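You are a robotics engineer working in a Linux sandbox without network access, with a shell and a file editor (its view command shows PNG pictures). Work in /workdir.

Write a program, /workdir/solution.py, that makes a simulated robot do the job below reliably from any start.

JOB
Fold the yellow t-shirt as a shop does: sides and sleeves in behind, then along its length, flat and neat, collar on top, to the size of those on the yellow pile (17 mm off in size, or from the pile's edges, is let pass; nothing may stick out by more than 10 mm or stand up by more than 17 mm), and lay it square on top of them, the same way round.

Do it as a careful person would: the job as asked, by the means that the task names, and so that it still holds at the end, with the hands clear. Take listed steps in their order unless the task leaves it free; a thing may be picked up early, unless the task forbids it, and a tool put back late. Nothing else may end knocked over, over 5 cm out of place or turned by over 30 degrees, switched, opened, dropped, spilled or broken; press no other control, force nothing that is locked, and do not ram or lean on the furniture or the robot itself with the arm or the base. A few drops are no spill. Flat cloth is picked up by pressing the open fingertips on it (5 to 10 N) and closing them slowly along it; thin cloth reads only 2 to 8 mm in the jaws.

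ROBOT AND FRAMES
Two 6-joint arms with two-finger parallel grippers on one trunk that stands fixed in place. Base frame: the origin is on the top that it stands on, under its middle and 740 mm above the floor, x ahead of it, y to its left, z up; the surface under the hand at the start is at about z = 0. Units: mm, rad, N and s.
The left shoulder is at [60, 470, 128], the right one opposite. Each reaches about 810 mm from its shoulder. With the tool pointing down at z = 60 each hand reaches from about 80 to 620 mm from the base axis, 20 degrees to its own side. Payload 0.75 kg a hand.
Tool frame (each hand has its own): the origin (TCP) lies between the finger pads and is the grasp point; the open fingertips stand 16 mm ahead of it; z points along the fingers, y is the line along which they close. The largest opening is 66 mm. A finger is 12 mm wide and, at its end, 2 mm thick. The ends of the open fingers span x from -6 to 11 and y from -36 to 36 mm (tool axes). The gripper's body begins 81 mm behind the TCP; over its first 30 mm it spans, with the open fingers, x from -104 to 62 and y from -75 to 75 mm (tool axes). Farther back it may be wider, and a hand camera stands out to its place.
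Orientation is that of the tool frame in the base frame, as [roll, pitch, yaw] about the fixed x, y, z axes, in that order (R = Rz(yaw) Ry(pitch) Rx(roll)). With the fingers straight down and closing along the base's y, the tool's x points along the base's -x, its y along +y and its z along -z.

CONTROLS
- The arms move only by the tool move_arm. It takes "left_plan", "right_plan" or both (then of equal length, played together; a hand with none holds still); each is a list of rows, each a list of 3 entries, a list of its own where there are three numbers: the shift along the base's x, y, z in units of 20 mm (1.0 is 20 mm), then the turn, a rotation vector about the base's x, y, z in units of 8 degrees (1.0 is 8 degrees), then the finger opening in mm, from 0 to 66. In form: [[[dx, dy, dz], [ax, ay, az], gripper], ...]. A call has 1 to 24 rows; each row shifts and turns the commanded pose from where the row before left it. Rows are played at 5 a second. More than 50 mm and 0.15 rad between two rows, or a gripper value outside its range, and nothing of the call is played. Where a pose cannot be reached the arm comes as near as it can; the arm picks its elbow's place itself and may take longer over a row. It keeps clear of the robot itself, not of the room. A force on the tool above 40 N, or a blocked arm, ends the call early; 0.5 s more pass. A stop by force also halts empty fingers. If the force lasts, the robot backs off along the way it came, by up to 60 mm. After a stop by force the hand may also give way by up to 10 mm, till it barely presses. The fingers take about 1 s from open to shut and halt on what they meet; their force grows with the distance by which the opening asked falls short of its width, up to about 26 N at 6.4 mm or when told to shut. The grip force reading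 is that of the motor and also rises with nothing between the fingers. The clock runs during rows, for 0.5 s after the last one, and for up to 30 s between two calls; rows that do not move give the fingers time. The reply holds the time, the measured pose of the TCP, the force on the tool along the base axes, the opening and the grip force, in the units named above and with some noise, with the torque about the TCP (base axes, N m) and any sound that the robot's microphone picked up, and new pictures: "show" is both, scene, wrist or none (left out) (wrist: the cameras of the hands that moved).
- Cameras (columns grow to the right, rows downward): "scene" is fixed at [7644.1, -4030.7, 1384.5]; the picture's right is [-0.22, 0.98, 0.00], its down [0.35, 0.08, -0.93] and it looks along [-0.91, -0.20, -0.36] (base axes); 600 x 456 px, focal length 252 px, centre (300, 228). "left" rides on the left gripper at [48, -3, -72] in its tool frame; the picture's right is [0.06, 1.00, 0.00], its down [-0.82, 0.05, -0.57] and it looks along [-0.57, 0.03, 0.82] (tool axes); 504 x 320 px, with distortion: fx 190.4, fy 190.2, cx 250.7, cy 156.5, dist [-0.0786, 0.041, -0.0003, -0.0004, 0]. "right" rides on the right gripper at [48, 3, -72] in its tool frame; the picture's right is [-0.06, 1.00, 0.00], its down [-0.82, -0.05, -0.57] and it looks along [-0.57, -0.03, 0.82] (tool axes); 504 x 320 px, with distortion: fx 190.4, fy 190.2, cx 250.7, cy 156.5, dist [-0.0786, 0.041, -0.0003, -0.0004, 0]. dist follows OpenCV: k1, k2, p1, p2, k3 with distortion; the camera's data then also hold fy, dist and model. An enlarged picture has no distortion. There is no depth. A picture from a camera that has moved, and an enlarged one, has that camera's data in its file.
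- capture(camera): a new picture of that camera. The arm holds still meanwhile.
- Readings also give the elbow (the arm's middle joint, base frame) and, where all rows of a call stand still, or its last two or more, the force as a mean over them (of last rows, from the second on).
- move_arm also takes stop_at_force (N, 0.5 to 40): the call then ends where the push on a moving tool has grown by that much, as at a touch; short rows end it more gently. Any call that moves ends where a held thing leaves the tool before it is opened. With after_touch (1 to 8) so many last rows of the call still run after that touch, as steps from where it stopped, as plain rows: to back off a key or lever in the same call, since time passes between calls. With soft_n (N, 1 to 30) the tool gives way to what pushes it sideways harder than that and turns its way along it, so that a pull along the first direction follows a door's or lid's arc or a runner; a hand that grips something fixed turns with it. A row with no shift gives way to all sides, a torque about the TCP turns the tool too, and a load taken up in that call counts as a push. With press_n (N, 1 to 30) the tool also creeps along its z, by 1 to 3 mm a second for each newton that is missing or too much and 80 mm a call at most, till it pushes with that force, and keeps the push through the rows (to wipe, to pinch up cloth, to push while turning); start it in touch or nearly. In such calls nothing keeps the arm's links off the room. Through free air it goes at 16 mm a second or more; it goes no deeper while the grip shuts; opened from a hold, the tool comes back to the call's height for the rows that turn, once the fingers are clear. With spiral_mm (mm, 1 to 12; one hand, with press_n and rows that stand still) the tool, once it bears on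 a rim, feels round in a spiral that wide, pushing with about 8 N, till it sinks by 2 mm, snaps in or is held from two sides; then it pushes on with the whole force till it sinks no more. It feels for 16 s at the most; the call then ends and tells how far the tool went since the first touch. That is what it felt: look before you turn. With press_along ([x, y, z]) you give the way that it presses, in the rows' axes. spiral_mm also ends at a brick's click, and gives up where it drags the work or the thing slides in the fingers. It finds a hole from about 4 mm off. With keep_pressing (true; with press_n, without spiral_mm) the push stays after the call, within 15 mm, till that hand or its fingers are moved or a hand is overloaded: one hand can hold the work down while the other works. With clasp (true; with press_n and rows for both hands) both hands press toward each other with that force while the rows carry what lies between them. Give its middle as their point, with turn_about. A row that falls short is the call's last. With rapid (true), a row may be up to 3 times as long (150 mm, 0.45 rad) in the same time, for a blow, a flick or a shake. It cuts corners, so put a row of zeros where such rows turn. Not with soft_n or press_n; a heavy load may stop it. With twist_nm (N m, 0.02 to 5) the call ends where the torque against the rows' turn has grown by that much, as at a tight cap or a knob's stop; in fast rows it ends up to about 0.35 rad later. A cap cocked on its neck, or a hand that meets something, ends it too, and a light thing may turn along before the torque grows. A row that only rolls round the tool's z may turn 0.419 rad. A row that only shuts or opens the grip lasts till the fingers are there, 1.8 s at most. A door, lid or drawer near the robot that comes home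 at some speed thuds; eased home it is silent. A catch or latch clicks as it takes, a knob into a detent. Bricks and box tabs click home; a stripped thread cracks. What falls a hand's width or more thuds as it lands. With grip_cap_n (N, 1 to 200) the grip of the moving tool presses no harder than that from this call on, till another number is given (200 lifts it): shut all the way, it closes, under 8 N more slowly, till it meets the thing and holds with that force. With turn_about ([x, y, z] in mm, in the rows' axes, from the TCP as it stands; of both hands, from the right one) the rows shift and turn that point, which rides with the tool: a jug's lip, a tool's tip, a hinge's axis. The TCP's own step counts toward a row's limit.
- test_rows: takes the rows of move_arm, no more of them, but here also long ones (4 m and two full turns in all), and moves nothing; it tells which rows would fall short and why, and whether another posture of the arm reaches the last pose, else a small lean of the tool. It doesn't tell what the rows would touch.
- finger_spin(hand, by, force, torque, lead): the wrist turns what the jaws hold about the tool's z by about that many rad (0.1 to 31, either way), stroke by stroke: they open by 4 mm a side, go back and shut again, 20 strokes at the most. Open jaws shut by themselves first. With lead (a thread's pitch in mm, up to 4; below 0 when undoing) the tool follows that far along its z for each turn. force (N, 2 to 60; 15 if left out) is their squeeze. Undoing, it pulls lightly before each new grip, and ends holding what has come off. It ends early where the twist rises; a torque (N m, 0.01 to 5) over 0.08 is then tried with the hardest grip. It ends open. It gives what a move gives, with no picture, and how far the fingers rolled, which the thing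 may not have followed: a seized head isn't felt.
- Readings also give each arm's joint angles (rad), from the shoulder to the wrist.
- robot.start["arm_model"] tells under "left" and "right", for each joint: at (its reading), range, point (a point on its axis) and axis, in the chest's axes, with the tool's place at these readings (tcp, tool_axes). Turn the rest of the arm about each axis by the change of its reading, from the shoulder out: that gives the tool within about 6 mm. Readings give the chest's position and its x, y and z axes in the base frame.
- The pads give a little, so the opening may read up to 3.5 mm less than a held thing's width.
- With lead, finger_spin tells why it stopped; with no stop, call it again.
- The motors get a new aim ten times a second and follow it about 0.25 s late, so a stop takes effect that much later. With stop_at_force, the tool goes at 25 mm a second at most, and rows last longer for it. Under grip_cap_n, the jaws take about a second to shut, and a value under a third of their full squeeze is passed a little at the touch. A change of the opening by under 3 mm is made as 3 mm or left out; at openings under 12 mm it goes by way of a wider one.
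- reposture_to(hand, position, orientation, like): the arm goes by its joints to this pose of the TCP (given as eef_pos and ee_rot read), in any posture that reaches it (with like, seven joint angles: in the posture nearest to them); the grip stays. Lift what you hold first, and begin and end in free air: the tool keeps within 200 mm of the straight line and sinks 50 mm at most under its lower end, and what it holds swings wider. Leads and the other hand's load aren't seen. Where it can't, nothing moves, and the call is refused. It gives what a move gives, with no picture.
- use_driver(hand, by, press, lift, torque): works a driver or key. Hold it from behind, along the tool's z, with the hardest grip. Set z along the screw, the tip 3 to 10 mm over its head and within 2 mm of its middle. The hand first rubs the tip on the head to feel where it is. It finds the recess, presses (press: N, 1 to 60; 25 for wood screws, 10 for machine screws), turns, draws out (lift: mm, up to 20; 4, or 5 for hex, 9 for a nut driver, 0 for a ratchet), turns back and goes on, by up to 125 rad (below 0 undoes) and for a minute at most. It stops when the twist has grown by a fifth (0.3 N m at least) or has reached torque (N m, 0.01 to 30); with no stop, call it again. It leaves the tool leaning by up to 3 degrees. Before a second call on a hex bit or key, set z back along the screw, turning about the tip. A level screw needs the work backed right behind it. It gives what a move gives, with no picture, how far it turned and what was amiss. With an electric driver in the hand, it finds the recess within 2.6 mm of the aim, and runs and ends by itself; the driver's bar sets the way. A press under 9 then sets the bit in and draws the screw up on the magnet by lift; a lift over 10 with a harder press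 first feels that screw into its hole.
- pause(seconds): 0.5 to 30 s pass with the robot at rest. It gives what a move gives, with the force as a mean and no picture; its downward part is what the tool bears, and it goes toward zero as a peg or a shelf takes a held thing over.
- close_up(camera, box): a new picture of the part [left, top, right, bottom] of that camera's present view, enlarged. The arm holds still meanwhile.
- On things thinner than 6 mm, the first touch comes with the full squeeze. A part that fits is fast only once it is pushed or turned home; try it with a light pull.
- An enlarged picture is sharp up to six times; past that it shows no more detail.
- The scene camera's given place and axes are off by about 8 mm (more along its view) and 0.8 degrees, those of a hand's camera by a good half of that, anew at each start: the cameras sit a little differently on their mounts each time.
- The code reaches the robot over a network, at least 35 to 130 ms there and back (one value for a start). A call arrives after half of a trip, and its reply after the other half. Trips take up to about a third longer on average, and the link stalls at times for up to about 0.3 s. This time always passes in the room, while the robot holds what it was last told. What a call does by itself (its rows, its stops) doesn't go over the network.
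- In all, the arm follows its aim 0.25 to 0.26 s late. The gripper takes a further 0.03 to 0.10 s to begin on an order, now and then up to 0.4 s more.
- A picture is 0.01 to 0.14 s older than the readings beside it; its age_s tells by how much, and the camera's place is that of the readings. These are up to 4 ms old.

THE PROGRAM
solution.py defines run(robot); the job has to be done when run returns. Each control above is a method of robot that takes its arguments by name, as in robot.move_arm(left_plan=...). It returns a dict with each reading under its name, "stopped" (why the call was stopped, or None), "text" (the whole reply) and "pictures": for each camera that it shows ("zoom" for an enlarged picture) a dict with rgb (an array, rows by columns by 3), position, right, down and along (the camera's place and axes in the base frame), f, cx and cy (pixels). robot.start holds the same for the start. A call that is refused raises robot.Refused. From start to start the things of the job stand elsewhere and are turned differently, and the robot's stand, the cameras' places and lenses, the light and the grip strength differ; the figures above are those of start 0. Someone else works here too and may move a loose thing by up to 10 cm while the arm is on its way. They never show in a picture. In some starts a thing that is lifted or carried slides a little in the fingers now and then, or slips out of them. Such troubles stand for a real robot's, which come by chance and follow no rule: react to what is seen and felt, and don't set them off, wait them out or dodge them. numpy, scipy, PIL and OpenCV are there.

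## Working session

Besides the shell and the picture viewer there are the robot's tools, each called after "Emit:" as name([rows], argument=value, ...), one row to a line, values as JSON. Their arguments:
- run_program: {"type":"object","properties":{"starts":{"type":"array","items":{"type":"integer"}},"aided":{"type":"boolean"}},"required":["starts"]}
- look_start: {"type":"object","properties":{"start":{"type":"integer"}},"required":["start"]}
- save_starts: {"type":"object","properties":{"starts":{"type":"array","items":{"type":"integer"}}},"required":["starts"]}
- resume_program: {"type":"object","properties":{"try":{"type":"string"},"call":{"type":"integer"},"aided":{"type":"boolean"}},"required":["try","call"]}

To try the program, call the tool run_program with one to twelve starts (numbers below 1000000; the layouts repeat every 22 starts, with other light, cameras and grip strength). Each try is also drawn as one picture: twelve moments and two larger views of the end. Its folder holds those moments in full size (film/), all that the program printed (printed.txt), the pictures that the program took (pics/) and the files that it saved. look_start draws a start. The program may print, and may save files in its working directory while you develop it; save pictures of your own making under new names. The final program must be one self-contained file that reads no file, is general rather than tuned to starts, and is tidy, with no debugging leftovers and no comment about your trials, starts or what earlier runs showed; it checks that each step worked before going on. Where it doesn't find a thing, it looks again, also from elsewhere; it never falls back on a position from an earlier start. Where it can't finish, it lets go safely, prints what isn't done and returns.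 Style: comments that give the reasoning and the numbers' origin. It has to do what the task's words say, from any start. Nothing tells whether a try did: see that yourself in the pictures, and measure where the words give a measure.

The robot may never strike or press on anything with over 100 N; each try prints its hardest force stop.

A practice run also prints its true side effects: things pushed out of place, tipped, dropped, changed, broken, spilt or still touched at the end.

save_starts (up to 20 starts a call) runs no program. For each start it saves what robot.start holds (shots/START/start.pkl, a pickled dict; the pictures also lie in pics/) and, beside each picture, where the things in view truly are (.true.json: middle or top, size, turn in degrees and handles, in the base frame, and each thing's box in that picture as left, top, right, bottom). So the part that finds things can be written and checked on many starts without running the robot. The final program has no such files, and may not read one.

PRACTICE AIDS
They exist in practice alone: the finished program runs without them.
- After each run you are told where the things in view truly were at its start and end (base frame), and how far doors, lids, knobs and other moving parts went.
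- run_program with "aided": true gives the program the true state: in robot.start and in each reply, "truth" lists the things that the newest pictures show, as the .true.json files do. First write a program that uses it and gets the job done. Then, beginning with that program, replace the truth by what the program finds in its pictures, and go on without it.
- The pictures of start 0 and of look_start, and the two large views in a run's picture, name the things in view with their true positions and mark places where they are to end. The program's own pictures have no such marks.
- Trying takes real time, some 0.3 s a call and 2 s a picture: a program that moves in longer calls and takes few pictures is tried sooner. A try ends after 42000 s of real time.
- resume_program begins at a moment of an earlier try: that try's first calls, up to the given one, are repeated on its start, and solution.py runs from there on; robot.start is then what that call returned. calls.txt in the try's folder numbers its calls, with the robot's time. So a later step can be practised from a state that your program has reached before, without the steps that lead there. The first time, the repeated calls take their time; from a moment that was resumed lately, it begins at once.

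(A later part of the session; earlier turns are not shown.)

Emit:
run_program(starts=[13,35,57,79,101,123,145,167,189,211,233,255], aided=true)

```text
start 13: the program ran to its end; ended at 324 s after 415 calls; force stops 1, the hardest at 62 N; side effects: none; picture: runs/017_start13/film.png
truly, at the start (base frame, mm): yellow t-shirt middle [195.0, 89.0, 24.0], its own corners (two of the hem, then the upper outer ends) [[177.0, 113.0, 1.0], [174.0, 88.0, 1.0], [235.0, 52.0, 1.0], [114.0, 73.0, 7.0]], the middle of its top edge [251.0, 112.0, 10.0], 24% lying open; tape roll middle [531.0, -497.0, 24.0], turned -90.0 degrees; folded yellow t-shirt middle [229.0, -265.0, 52.0], turned -118.0 degrees; folded yellow t-shirt middle [225.0, -260.0, 31.0], turned -117.0 degrees; folded yellow t-shirt middle [228.0, -268.0, 10.0], turned -120.0 degrees; forme leaflet middle [552.0, -788.0, 133.0], turned 0.0 degrees; card box middle [761.0, -476.0, 18.0], turned 98.0 degrees
truly, at the end (base frame, mm): yellow t-shirt middle [188.0, -201.0, 42.0], its own corners (two of the hem, then the upper outer ends) [[338.0, -286.0, 78.0], [281.0, -362.0, 84.0], [138.0, -141.0, 26.0], [262.0, -84.0, 1.0]], the middle of its top edge [84.0, -64.0, 2.0], 55% lying open; folded yellow t-shirt middle [229.0, -265.0, 52.0], turned -118.0 degrees; folded yellow t-shirt middle [225.0, -260.0, 31.0], turned -117.0 degrees; tape roll middle [531.0, -497.0, 24.0], turned -90.0 degrees; folded yellow t-shirt middle [228.0, -268.0, 10.0], turned -120.0 degrees; forme leaflet middle [552.0, -788.0, 133.0], turned 0.0 degrees

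start 35: the program ran to its end; ended at 271 s after 345 calls; force stops 1, the hardest at 47 N; side effects: none; picture: runs/017_start35/film.png
truly, at the start (base frame, mm): yellow t-shirt middle [195.0, 89.0, 24.0], its own corners (two of the hem, then the upper outer ends) [[177.0, 113.0, 1.0], [174.0, 88.0, 1.0], [235.0, 52.0, 1.0], [114.0, 73.0, 7.0]], the middle of its top edge [251.0, 112.0, 10.0], 24% lying open; tape roll middle [531.0, -497.0, 24.0], turned -90.0 degrees; folded yellow t-shirt middle [229.0, -265.0, 52.0], turned -118.0 degrees; folded yellow t-shirt middle [225.0, -260.0, 31.0], turned -117.0 degrees; folded yellow t-shirt middle [228.0, -268.0, 10.0], turned -120.0 degrees; forme leaflet middle [552.0, -788.0, 133.0], turned 0.0 degrees; card box middle [761.0, -476.0, 18.0], turned 98.0 degrees
truly, at the end (base frame, mm): yellow t-shirt middle [174.0, -283.0, 61.0], its own corners (two of the hem, then the upper outer ends) [[282.0, -244.0, 66.0], [272.0, -375.0, 78.0], [227.0, -323.0, 77.0], [40.0, -203.0, 1.0]], the middle of its top edge [184.0, -348.0, 85.0], 37% lying open; folded yellow t-shirt middle [245.0, -275.0, 52.0], turned -120.0 degrees; folded yellow t-shirt middle [237.0, -267.0, 31.0], turned -118.0 degrees; tape roll middle [531.0, -497.0, 24.0], turned -90.0 degrees; folded yellow t-shirt middle [240.0, -274.0, 10.0], turned -120.0 degrees; forme leaflet middle [552.0, -788.0, 133.0], turned 0.0 degrees

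start 57: the program ran to its end; ended at 305 s after 399 calls; force stops 1, the hardest at 64 N; side effects: none; picture: runs/017_start57/film.png
truly, at the start (base frame, mm): yellow t-shirt middle [195.0, 89.0, 24.0], its own corners (two of the hem, then the upper outer ends) [[177.0, 113.0, 1.0], [174.0, 88.0, 1.0], [235.0, 52.0, 1.0], [114.0, 73.0, 7.0]], the middle of its top edge [251.0, 112.0, 10.0], 24% lying open; tape roll middle [531.0, -497.0, 24.0], turned -90.0 degrees; folded yellow t-shirt middle [229.0, -265.0, 52.0], turned -118.0 degrees; folded yellow t-shirt middle [225.0, -260.0, 31.0], turned -117.0 degrees; folded yellow t-shirt middle [228.0, -268.0, 10.0], turned -120.0 degrees; forme leaflet middle [552.0, -788.0, 133.0], turned 0.0 degrees; card box middle [761.0, -476.0, 18.0], turned 98.0 degrees
truly, at the end (base frame, mm): yellow t-shirt middle [194.0, -266.0, 77.0], its own corners (two of the hem, then the upper outer ends) [[292.0, -189.0, 64.0], [262.0, -366.0, 73.0], [175.0, -247.0, 83.0], [246.0, -235.0, 91.0]], the middle of its top edge [271.0, -315.0, 72.0], 29% lying open; folded yellow t-shirt middle [229.0, -265.0, 52.0], turned -118.0 degrees; tape roll middle [531.0, -497.0, 24.0], turned -90.0 degrees; folded yellow t-shirt middle [225.0, -260.0, 31.0], turned -117.0 degrees; folded yellow t-shirt middle [228.0, -268.0, 10.0], turned -120.0 degrees; forme leaflet middle [552.0, -788.0, 133.0], turned 0.0 degrees

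start 79: the program ran to its end; ended at 364 s after 418 calls; force stops 0; side effects: none; picture: runs/017_start79/film.png
truly, at the start (base frame, mm): yellow t-shirt middle [195.0, 89.0, 24.0], its own corners (two of the hem, then the upper outer ends) [[177.0, 113.0, 1.0], [174.0, 88.0, 1.0], [235.0, 52.0, 1.0], [114.0, 73.0, 7.0]], the middle of its top edge [251.0, 112.0, 10.0], 24% lying open; tape roll middle [531.0, -497.0, 24.0], turned -90.0 degrees; folded yellow t-shirt middle [229.0, -265.0, 52.0], turned -118.0 degrees; folded yellow t-shirt middle [225.0, -260.0, 31.0], turned -117.0 degrees; folded yellow t-shirt middle [228.0, -268.0, 10.0], turned -120.0 degrees; forme leaflet middle [552.0, -788.0, 133.0], turned 0.0 degrees; card box middle [761.0, -476.0, 18.0], turned 98.0 degrees
truly, at the end (base frame, mm): yellow t-shirt middle [220.0, -270.0, 67.0], its own corners (two of the hem, then the upper outer ends) [[329.0, -274.0, 74.0], [245.0, -400.0, 41.0], [235.0, -311.0, 67.0], [333.0, -173.0, 1.0]], the middle of its top edge [307.0, -342.0, 68.0], 35% lying open; folded yellow t-shirt middle [229.0, -265.0, 52.0], turned -118.0 degrees; folded yellow t-shirt middle [225.0, -260.0, 31.0], turned -117.0 degrees; tape roll middle [531.0, -497.0, 24.0], turned -90.0 degrees; folded yellow t-shirt middle [228.0, -268.0, 10.0], turned -120.0 degrees; forme leaflet middle [552.0, -788.0, 133.0], turned 0.0 degrees

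start 101: the program ran to its end; ended at 284 s after 361 calls; force stops 0; side effects: none; picture: runs/017_start101/film.png
truly, at the start (base frame, mm): yellow t-shirt middle [195.0, 89.0, 24.0], its own corners (two of the hem, then the upper outer ends) [[177.0, 113.0, 1.0], [174.0, 88.0, 1.0], [235.0, 52.0, 1.0], [114.0, 73.0, 7.0]], the middle of its top edge [251.0, 112.0, 10.0], 24% lying open; tape roll middle [531.0, -497.0, 24.0], turned -90.0 degrees; folded yellow t-shirt middle [229.0, -265.0, 52.0], turned -118.0 degrees; folded yellow t-shirt middle [225.0, -260.0, 31.0], turned -117.0 degrees; folded yellow t-shirt middle [228.0, -268.0, 10.0], turned -120.0 degrees; forme leaflet middle [552.0, -788.0, 133.0], turned 0.0 degrees; card box middle [761.0, -476.0, 18.0], turned 98.0 degrees
truly, at the end (base frame, mm): yellow t-shirt middle [221.0, -274.0, 77.0], its own corners (two of the hem, then the upper outer ends) [[368.0, -249.0, 71.0], [239.0, -375.0, 67.0], [216.0, -372.0, 73.0], [238.0, -296.0, 74.0]], the middle of its top edge [314.0, -344.0, 63.0], 31% lying open; folded yellow t-shirt middle [229.0, -265.0, 52.0], turned -118.0 degrees; tape roll middle [531.0, -497.0, 24.0], turned -90.0 degrees; folded yellow t-shirt middle [225.0, -260.0, 31.0], turned -117.0 degrees; folded yellow t-shirt middle [228.0, -268.0, 10.0], turned -120.0 degrees; forme leaflet middle [552.0, -788.0, 133.0], turned 0.0 degrees

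start 123: the program ran to its end; ended at 267 s after 312 calls; force stops 1, the hardest at 40 N; side effects: none; picture: runs/017_start123/film.png
truly, at the start (base frame, mm): yellow t-shirt middle [195.0, 89.0, 24.0], its own corners (two of the hem, then the upper outer ends) [[177.0, 113.0, 1.0], [174.0, 88.0, 1.0], [235.0, 52.0, 1.0], [114.0, 73.0, 7.0]], the middle of its top edge [251.0, 112.0, 10.0], 24% lying open; tape roll middle [531.0, -497.0, 24.0], turned -90.0 degrees; folded yellow t-shirt middle [229.0, -265.0, 52.0], turned -118.0 degrees; folded yellow t-shirt middle [225.0, -260.0, 31.0], turned -117.0 degrees; folded yellow t-shirt middle [228.0, -268.0, 10.0], turned -120.0 degrees; forme leaflet middle [552.0, -788.0, 133.0], turned 0.0 degrees; card box middle [761.0, -476.0, 18.0], turned 98.0 degrees
truly, at the end (base frame, mm): yellow t-shirt middle [367.0, -327.0, 42.0], its own corners (two of the hem, then the upper outer ends) [[340.0, -224.0, 11.0], [296.0, -362.0, 64.0], [340.0, -348.0, 1.0], [354.0, -324.0, 17.0]], the middle of its top edge [391.0, -347.0, 2.0], 19% lying open; folded yellow t-shirt middle [231.0, -266.0, 52.0], turned -118.0 degrees; tape roll middle [531.0, -497.0, 24.0], turned -90.0 degrees; folded yellow t-shirt middle [225.0, -260.0, 31.0], turned -117.0 degrees; folded yellow t-shirt middle [228.0, -268.0, 10.0], turned -120.0 degrees; forme leaflet middle [552.0, -788.0, 133.0], turned 0.0 degrees

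start 145: the program ran to its end; ended at 309 s after 381 calls; force stops 3, the hardest at 60 N; side effects: none; picture: runs/017_start145/film.png
truly, at the start (base frame, mm): yellow t-shirt middle [195.0, 89.0, 24.0], its own corners (two of the hem, then the upper outer ends) [[177.0, 113.0, 1.0], [174.0, 88.0, 1.0], [235.0, 52.0, 1.0], [114.0, 73.0, 7.0]], the middle of its top edge [251.0, 112.0, 10.0], 24% lying open; tape roll middle [531.0, -497.0, 24.0], turned -90.0 degrees; folded yellow t-shirt middle [229.0, -265.0, 52.0], turned -118.0 degrees; folded yellow t-shirt middle [225.0, -260.0, 31.0], turned -117.0 degrees; folded yellow t-shirt middle [228.0, -268.0, 10.0], turned -120.0 degrees; forme leaflet middle [552.0, -788.0, 133.0], turned 0.0 degrees; card box middle [761.0, -476.0, 18.0], turned 98.0 degrees
truly, at the end (base frame, mm): yellow t-shirt middle [389.0, -209.0, 42.0], its own corners (two of the hem, then the upper outer ends) [[443.0, -159.0, 7.0], [383.0, -261.0, 1.0], [328.0, -212.0, 16.0], [435.0, -159.0, 37.0]], the middle of its top edge [308.0, -195.0, 67.0], 14% lying open; folded yellow t-shirt middle [229.0, -265.0, 52.0], turned -118.0 degrees; tape roll middle [531.0, -497.0, 24.0], turned -90.0 degrees; folded yellow t-shirt middle [225.0, -260.0, 31.0], turned -117.0 degrees; folded yellow t-shirt middle [228.0, -268.0, 10.0], turned -120.0 degrees; forme leaflet middle [552.0, -788.0, 133.0], turned 0.0 degrees

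start 167: the program ran to its end; ended at 302 s after 366 calls; force stops 3, the hardest at 59 N; side effects: none; picture: runs/017_start167/film.png
truly, at the start (base frame, mm): yellow t-shirt middle [195.0, 89.0, 24.0], its own corners (two of the hem, then the upper outer ends) [[177.0, 113.0, 1.0], [174.0, 88.0, 1.0], [235.0, 52.0, 1.0], [114.0, 73.0, 7.0]], the middle of its top edge [251.0, 112.0, 10.0], 24% lying open; tape roll middle [531.0, -497.0, 24.0], turned -90.0 degrees; folded yellow t-shirt middle [229.0, -265.0, 52.0], turned -118.0 degrees; folded yellow t-shirt middle [225.0, -260.0, 31.0], turned -117.0 degrees; folded yellow t-shirt middle [228.0, -268.0, 10.0], turned -120.0 degrees; forme leaflet middle [552.0, -788.0, 133.0], turned 0.0 degrees; card box middle [761.0, -476.0, 18.0], turned 98.0 degrees
truly, at the end (base frame, mm): yellow t-shirt middle [208.0, -330.0, 54.0], its own corners (two of the hem, then the upper outer ends) [[427.0, -336.0, 2.0], [348.0, -424.0, 17.0], [88.0, -236.0, 65.0], [241.0, -376.0, 63.0]], the middle of its top edge [106.0, -232.0, 17.0], 34% lying open; folded yellow t-shirt middle [229.0, -265.0, 52.0], turned -118.0 degrees; tape roll middle [531.0, -497.0, 24.0], turned -90.0 degrees; folded yellow t-shirt middle [225.0, -260.0, 31.0], turned -117.0 degrees; folded yellow t-shirt middle [228.0, -268.0, 10.0], turned -120.0 degrees; forme leaflet middle [552.0, -788.0, 133.0], turned 0.0 degrees

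start 189: the program ran to its end; ended at 306 s after 413 calls; force stops 3, the hardest at 63 N; side effects: none; picture: runs/017_start189/film.png
truly, at the start (base frame, mm): yellow t-shirt middle [195.0, 89.0, 24.0], its own corners (two of the hem, then the upper outer ends) [[177.0, 113.0, 1.0], [174.0, 88.0, 1.0], [235.0, 52.0, 1.0], [114.0, 73.0, 7.0]], the middle of its top edge [251.0, 112.0, 10.0], 24% lying open; tape roll middle [531.0, -497.0, 24.0], turned -90.0 degrees; folded yellow t-shirt middle [229.0, -265.0, 52.0], turned -118.0 degrees; folded yellow t-shirt middle [225.0, -260.0, 31.0], turned -117.0 degrees; folded yellow t-shirt middle [228.0, -268.0, 10.0], turned -120.0 degrees; forme leaflet middle [552.0, -788.0, 133.0], turned 0.0 degrees; card box middle [761.0, -476.0, 18.0], turned 98.0 degrees
truly, at the end (base frame, mm): yellow t-shirt middle [404.0, -399.0, 31.0], its own corners (two of the hem, then the upper outer ends) [[461.0, -371.0, 4.0], [463.0, -441.0, 9.0], [440.0, -373.0, 28.0], [335.0, -431.0, 6.0]], the middle of its top edge [360.0, -344.0, 27.0], 17% lying open; folded yellow t-shirt middle [229.0, -265.0, 52.0], turned -118.0 degrees; folded yellow t-shirt middle [225.0, -260.0, 31.0], turned -117.0 degrees; tape roll middle [531.0, -497.0, 24.0], turned -90.0 degrees; folded yellow t-shirt middle [228.0, -268.0, 10.0], turned -120.0 degrees; forme leaflet middle [552.0, -788.0, 133.0], turned 0.0 degrees

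start 211: the program ran to its end; ended at 301 s after 385 calls; force stops 4, the hardest at 56 N; side effects: none; picture: runs/017_start211/film.png
truly, at the start (base frame, mm): yellow t-shirt middle [195.0, 89.0, 24.0], its own corners (two of the hem, then the upper outer ends) [[177.0, 113.0, 1.0], [174.0, 88.0, 1.0], [235.0, 52.0, 1.0], [114.0, 73.0, 7.0]], the middle of its top edge [251.0, 112.0, 10.0], 24% lying open; tape roll middle [531.0, -497.0, 24.0], turned -90.0 degrees; folded yellow t-shirt middle [229.0, -265.0, 52.0], turned -118.0 degrees; folded yellow t-shirt middle [225.0, -260.0, 31.0], turned -117.0 degrees; folded yellow t-shirt middle [228.0, -268.0, 10.0], turned -120.0 degrees; forme leaflet middle [552.0, -788.0, 133.0], turned 0.0 degrees; card box middle [761.0, -476.0, 18.0], turned 98.0 degrees
truly, at the end (base frame, mm): yellow t-shirt middle [190.0, -256.0, 53.0], its own corners (two of the hem, then the upper outer ends) [[378.0, -319.0, 56.0], [365.0, -363.0, 62.0], [67.0, -252.0, 7.0], [119.0, -203.0, 7.0]], the middle of its top edge [82.0, -212.0, 2.0], 40% lying open; folded yellow t-shirt middle [247.0, -274.0, 52.0], turned -118.0 degrees; folded yellow t-shirt middle [242.0, -269.0, 31.0], turned -117.0 degrees; folded yellow t-shirt middle [244.0, -277.0, 10.0], turned -120.0 degrees; tape roll middle [531.0, -497.0, 24.0], turned -90.0 degrees; forme leaflet middle [552.0, -788.0, 133.0], turned 0.0 degrees

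start 233: the program ran to its end; ended at 279 s after 329 calls; force stops 1, the hardest at 86 N; side effects: none; picture: runs/017_start233/film.png
truly, at the start (base frame, mm): tape roll middle [531.0, -497.0, 24.0], turned -90.0 degrees; folded yellow t-shirt middle [229.0, -265.0, 52.0], turned -118.0 degrees; folded yellow t-shirt middle [225.0, -260.0, 31.0], turned -117.0 degrees; folded yellow t-shirt middle [228.0, -268.0, 10.0], turned -120.0 degrees; forme leaflet middle [552.0, -788.0, 133.0], turned 0.0 degrees; card box middle [761.0, -476.0, 18.0], turned 98.0 degrees
truly, at the end (base frame, mm): yellow t-shirt middle [199.0, -168.0, 42.0], its own corners (two of the hem, then the upper outer ends) [[322.0, -265.0, 80.0], [272.0, -341.0, 75.0], [146.0, -97.0, 19.0], [227.0, -110.0, 35.0]], the middle of its top edge [167.0, -19.0, 2.0], 44% lying open; folded yellow t-shirt middle [229.0, -265.0, 52.0], turned -118.0 degrees; tape roll middle [531.0, -497.0, 24.0], turned -90.0 degrees; folded yellow t-shirt middle [225.0, -260.0, 31.0], turned -117.0 degrees; folded yellow t-shirt middle [228.0, -268.0, 10.0], turned -120.0 degrees; forme leaflet middle [552.0, -788.0, 133.0], turned 0.0 degrees

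start 255: the program ran to its end; ended at 318 s after 374 calls; force stops 3, the hardest at 82 N; side effects: none; picture: runs/017_start255/film.png
truly, at the start (base frame, mm): yellow t-shirt middle [195.0, 89.0, 24.0], its own corners (two of the hem, then the upper outer ends) [[177.0, 113.0, 1.0], [174.0, 88.0, 1.0], [235.0, 52.0, 1.0], [114.0, 73.0, 7.0]], the middle of its top edge [251.0, 112.0, 10.0], 24% lying open; tape roll middle [531.0, -497.0, 24.0], turned -90.0 degrees; folded yellow t-shirt middle [229.0, -265.0, 52.0], turned -118.0 degrees; folded yellow t-shirt middle [225.0, -260.0, 31.0], turned -117.0 degrees; folded yellow t-shirt middle [228.0, -268.0, 10.0], turned -120.0 degrees; forme leaflet middle [552.0, -788.0, 133.0], turned 0.0 degrees; card box middle [761.0, -476.0, 18.0], turned 98.0 degrees
truly, at the end (base frame, mm): yellow t-shirt middle [184.0, -252.0, 52.0], its own corners (two of the hem, then the upper outer ends) [[378.0, -302.0, 74.0], [315.0, -389.0, 81.0], [65.0, -229.0, 3.0], [123.0, -181.0, 5.0]], the middle of its top edge [64.0, -207.0, 2.0], 42% lying open; folded yellow t-shirt middle [244.0, -273.0, 52.0], turned -118.0 degrees; folded yellow t-shirt middle [241.0, -267.0, 31.0], turned -117.0 degrees; tape roll middle [531.0, -497.0, 24.0], turned -90.0 degrees; folded yellow t-shirt middle [243.0, -275.0, 10.0], turned -119.0 degrees; forme leaflet middle [552.0, -788.0, 133.0], turned 0.0 degrees
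```

```bash
cd /workdir/runs; for s in 13 35 57 79 101 123 145 167 189 211 233 255; do echo "== $s"; grep -n "STOPPED" 017_start$s/log.txt | cut -c1-230; done; cat ../dev/t17.py ../dev/t14.py ../dev/t13.py ../dev/t21.py
```

```text
== 13
189:#369 t=279.9 wall=2722  |l n=13 [171.5 231.    4.3] e=[-27.   6.   5.] w=45.6 Fz=-2.5 |r n=13 [135.  104.9   4.6] e=[-19.   8.  11.] w=39.6 Fz=0.6 STOPPED stopped in row 7 (left hand): the force on the tool passed its limit a
== 35
149:#292 t=224.4 wall=2514  |l n=14 [152.4 190.8   7.9] e=[-26.   5.   9.] w=53.4 Fz=5.6 |r n=14 [146.3  55.2   5.6] e=[-25.   5.  11.] w=48.0 Fz=-1.5 STOPPED stopped in row 7 (left hand): the force on the tool passed its limit a
== 57
163:#353 t=259.5 wall=2765  |l n=15 [196.5 195.    5.4] e=[-25.   6.   6.] w=60.9 Fz=4.6 |r n=15 [163.2  67.7   7.4] e=[-24.  10.  13.] w=48.7 Fz=1.0 STOPPED stopped in row 8 (left hand): the force on the tool passed its limit a
== 79
118:#238 t=205.7 wall=2079  |l n=10 [276.4 253.6  60.4] e=[ 35. 147.  47.] w=0.0 Fz=-0.9 STOPPED stopped in row 3 (left hand): the held thing left the tool; the comman
== 101
== 123
157:#269 t=233.9 wall=2935 rapid |l n=9 [ 334.3 -265.   261.5] e=[ 197. -562. -144.] w=42.5 Fz=-0.9 |r n=9 [ 314.  -389.3  283.9] e=[  72.   75. -113.] w=41.8 Fz=6.8 STOPPED stopped in row 3 (left hand): the force on the tool pass
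== 145
133:#266 t=212.9 wall=2111  |l n=12 [175.4 179.3   4.5] e=[-23.   4.   8.] w=44.4 Fz=1.2 |r n=12 [151.2  44.4   4.4] e=[-22.   2.  11.] w=38.2 Fz=-0.7 STOPPED stopped in row 6 (left hand): the force on the tool passed its limit a
152:#299 t=237.8 wall=2278  |l n=12 [163.9 180.7   4.7] e=[-23.   4.   8.] w=43.7 Fz=-0.5 |r n=12 [141.1  47.    3.9] e=[-23.   4.  11.] w=38.0 Fz=-0.6 STOPPED stopped in row 6 (left hand): the force on the tool passed its limit a
172:#332 t=263.3 wall=2488  |l n=11 [151.3 191.8   4. ] e=[-15.   9.   5.] w=32.4 Fz=2.1 |r n=11 [127.6  51.8  -1.5] e=[-13.   2.   2.] w=20.7 Fz=0.4 STOPPED stopped in row 8 (left hand): the force on the tool passed its limit a
189:#338 t=275.4 wall=2854 rapid |l n=24 [ 390.7 -205.9  407.8] e=[208. -44. 214.] w=1.2 Fz=-0.5 |r n=24 [ 376.2 -432.5  474.9] e=[ 261. -159.  291.] w=0.0 Fz=13.6 STOPPED stopped in row 9 (right hand): the held thing left the too
== 167
133:#255 t=203.9 wall=2143  |l n=12 [175.9 179.5   4.1] e=[-21.   4.   7.] w=44.4 Fz=6.2 |r n=12 [155.5  46.6   2.7] e=[-18.   5.  10.] w=37.7 Fz=0.0 STOPPED stopped in row 6 (left hand): the force on the tool passed its limit a
152:#284 t=225.9 wall=2318  |l n=12 [172.5 181.    4.1] e=[-23.   6.   7.] w=44.4 Fz=2.4 |r n=12 [147.7  46.3   2.9] e=[-21.   4.  10.] w=37.7 Fz=0.3 STOPPED stopped in row 6 (left hand): the force on the tool passed its limit a
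172:#313 t=248.5 wall=2496  |l n=12 [157.  183.8   3.7] e=[-21.   5.   5.] w=37.4 Fz=-0.4 |r n=12 [138.4  49.1  -0.4] e=[-17.   4.   4.] w=27.0 Fz=0.2 STOPPED stopped in row 8 (left hand): the force on the tool passed its limit a
== 189
91:#184 t=151.1 wall=1799  |l n=8 [270.7 216.2  55.9] e=[18. 84. 43.] w=0.0 Fz=-2.1 STOPPED stopped in row 4 (left hand): the held thing left the tool; the comman
148:#294 t=222.6 wall=2237  |l n=12 [177.  190.1   4.8] e=[-23.   4.   8.] w=44.2 Fz=-0.2 |r n=12 [165.3  56.4   3.8] e=[-23.   6.  11.] w=37.2 Fz=-1.0 STOPPED stopped in row 6 (left hand): the force on the tool passed its limit a
162:#330 t=243.1 wall=2429  |l n=12 [174.1 191.4   4.6] e=[-22.   5.   7.] w=43.4 Fz=2.4 |r n=12 [160.1  55.8   4. ] e=[-21.   4.  11.] w=44.0 Fz=-1.5 STOPPED stopped in row 5 (left hand): the force on the tool passed its limit a
179:#364 t=263.7 wall=2600  |l n=13 [160.4 187.2   4.5] e=[-27.   6.   5.] w=41.4 Fz=-1.0 |r n=13 [154.9  51.2   3.9] e=[-24.   6.   9.] w=41.2 Fz=-1.0 STOPPED stopped in row 7 (left hand): the force on the tool passed its limit a
== 211
133:#268 t=210.2 wall=2007  |l n=12 [177.9 193.5   4. ] e=[-22.   6.   7.] w=44.2 Fz=-0.3 |r n=12 [154.2  57.7   3.9] e=[-20.   3.  11.] w=37.6 Fz=-1.6 STOPPED stopped in row 6 (left hand): the force on the tool passed its limit a
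151:#299 t=230.8 wall=2174  |l n=12 [163.  196.1   4.4] e=[-21.   6.   7.] w=43.6 Fz=3.6 |r n=12 [146.1  61.5   3.4] e=[-22.   5.  11.] w=38.5 Fz=-0.2 STOPPED stopped in row 6 (left hand): the force on the tool passed its limit a
188:#341 t=270.3 wall=2993 rapid |l n=10 [ 348.4 -273.2  132.8] e=[ 209. -572. -271.] w=39.6 Fz=1.5 |r n=10 [ 245.9 -432.6  397.1] e=[8. 4. 5.] w=40.5 Fz=-11.8 STOPPED stopped in row 3 (left hand): the force on the tool passed its
189:#342 t=271.7 wall=3021 rapid |l n=10 [ 242.2 -279.6  175.8] e=[  45. -344. -227.] w=65.6 Fz=-0.5 |r n=10 [ 245.7 -419.5  402. ] e=[ 24. -52. -13.] w=66.0 Fz=10.1 STOPPED stopped in row 4 (left hand): the force on the tool pass
== 233
131:#255 t=213.9 wall=2182  |l n=12 [179.2 202.1   4.2] e=[-23.   6.   7.] w=45.2 Fz=-0.7 |r n=12 [157.8  67.    3.9] e=[-22.   4.  11.] w=38.0 Fz=-1.0 STOPPED stopped in row 6 (left hand): the force on the tool passed its limit a
== 255
134:#252 t=212.7 wall=2221  |l n=12 [178.4 205.    4.4] e=[-21.   7.   7.] w=43.5 Fz=-2.0 |r n=12 [148.2  71.1   3.4] e=[-23.   6.  11.] w=37.5 Fz=-0.3 STOPPED stopped in row 6 (left hand): the force on the tool passed its limit a
153:#286 t=239.5 wall=2406  |l n=12 [174.3 204.9   4.5] e=[-20.   6.   7.] w=44.0 Fz=-1.1 |r n=12 [148.6  70.9   3.5] e=[-23.   5.  11.] w=38.0 Fz=0.0 STOPPED stopped in row 6 (left hand): the force on the tool passed its limit a
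192:#331 t=285.1 wall=3288 rapid |l n=11 [ 354.2 -268.   133.1] e=[ 213. -567. -272.] w=56.2 Fz=0.1 |r n=11 [ 236.7 -413.9  394.1] e=[4. 3. 2.] w=56.5 Fz=-0.2 STOPPED stopped in row 3 (left hand): the force on the tool passed its 
from off import *
R=sys.argv[1]; S=[int(x) for x in sys.argv[2].split(',')]; key0=sys.argv[3]
c=eval(sys.argv[4]); half=np.array(eval(sys.argv[5])); cell=float(sys.argv[6]); cols=int(sys.argv[7]); z=float(sys.argv[8]) if len(sys.argv)>8 else 6
ims=[];lab=[]
for s in S:
    L,K=load(f'{R}_start{s}')
    key=key0
    if key.endswith('*'): key=max([k for k in K if k.startswith(key[:-1]) and not k.endswith('_T')],default='none')
    P=Plan(c,half,cell)
    m=P.mosaic(K[key],z)[0] if K.get(key) else np.zeros(P.shape+(3,))
    g=m[...,:2].mean(2); m=m*(1+1.2*(g-cv2.GaussianBlur(g,(0,0),12/cell))/np.maximum(g,30))[...,None]
    T=K.get(key+'_T')
    ims.append(marks(grid(m*.95,P,100),P,T)); lab.append(f'{s} {key} {T["top_z"] if T else ""} '+(str([int(c[2]) for c in T["own_corners"]]) if T else ''))
save('/tmp/a.png',tile(ims,cols,lab))
from off import *
R=sys.argv[1]; S=[int(x) for x in sys.argv[2].split(',')]; keys=sys.argv[3].split(',')
ims=[];lab=[]
for s in S:
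    L,K=load(f'{R}_start{s}')
    for key in keys:
        if key=='two0' and 'two1' in K: key='two1'
        P=Plan((255,-265) if key=='pile' else (360,90),np.array([240,175]),.9)
        m=P.mosaic(K[key],72 if key=='pile' else 6)[0] if K.get(key) else np.zeros(P.shape+(3,))
        g=m[...,:2].mean(2); m=m*(1+1.2*(g-cv2.GaussianBlur(g,(0,0),14))/np.maximum(g,30))[...,None]
        T=K.get(key+'_T')
        ims.append(marks(grid(m*.95,P,100),P,T)); lab.append(f'{s} {key} {T["top_z"] if T else ""}')
save('/tmp/a.png',tile(ims,len(keys),lab))
from off import *
R=sys.argv[1]; S=[int(x) for x in sys.argv[2].split(',')]; keys=sys.argv[3].split(',')
ims=[];lab=[]
for s in S:
    L,K=load(f'{R}_start{s}')
    for key in keys:
        for k,v in enumerate(K.get(key,[])):
            ims.append(v.rgb); lab.append(f'{s} {key}{k}')
save('/tmp/a.png',tile(ims,int(sys.argv[4]),lab))
from off import *
ims=[];lab=[]
R=sys.argv[1]
for a in sys.argv[2].split(','):
    s,c0,c1=map(int,a.split(':'))
    L,K=load(f'{R}_start{s}')
    for what,c,v in K['peek']:
        if c0<=c<=c1: ims.append(cv2.resize(v.rgb,None,fx=.75,fy=.75,interpolation=cv2.INTER_AREA)); lab.append(f'{s} {what} {c} {v.hand}')
save('/tmp/a.png',tile(ims,4,lab))
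```

```bash
cd /workdir/dev; python3 t17.py 017 13,35,57,79,101,123,145,167,189,211,233,255 'half' 370,90 250,150 1.2 4 12; echo ok
```

```text
ok
```

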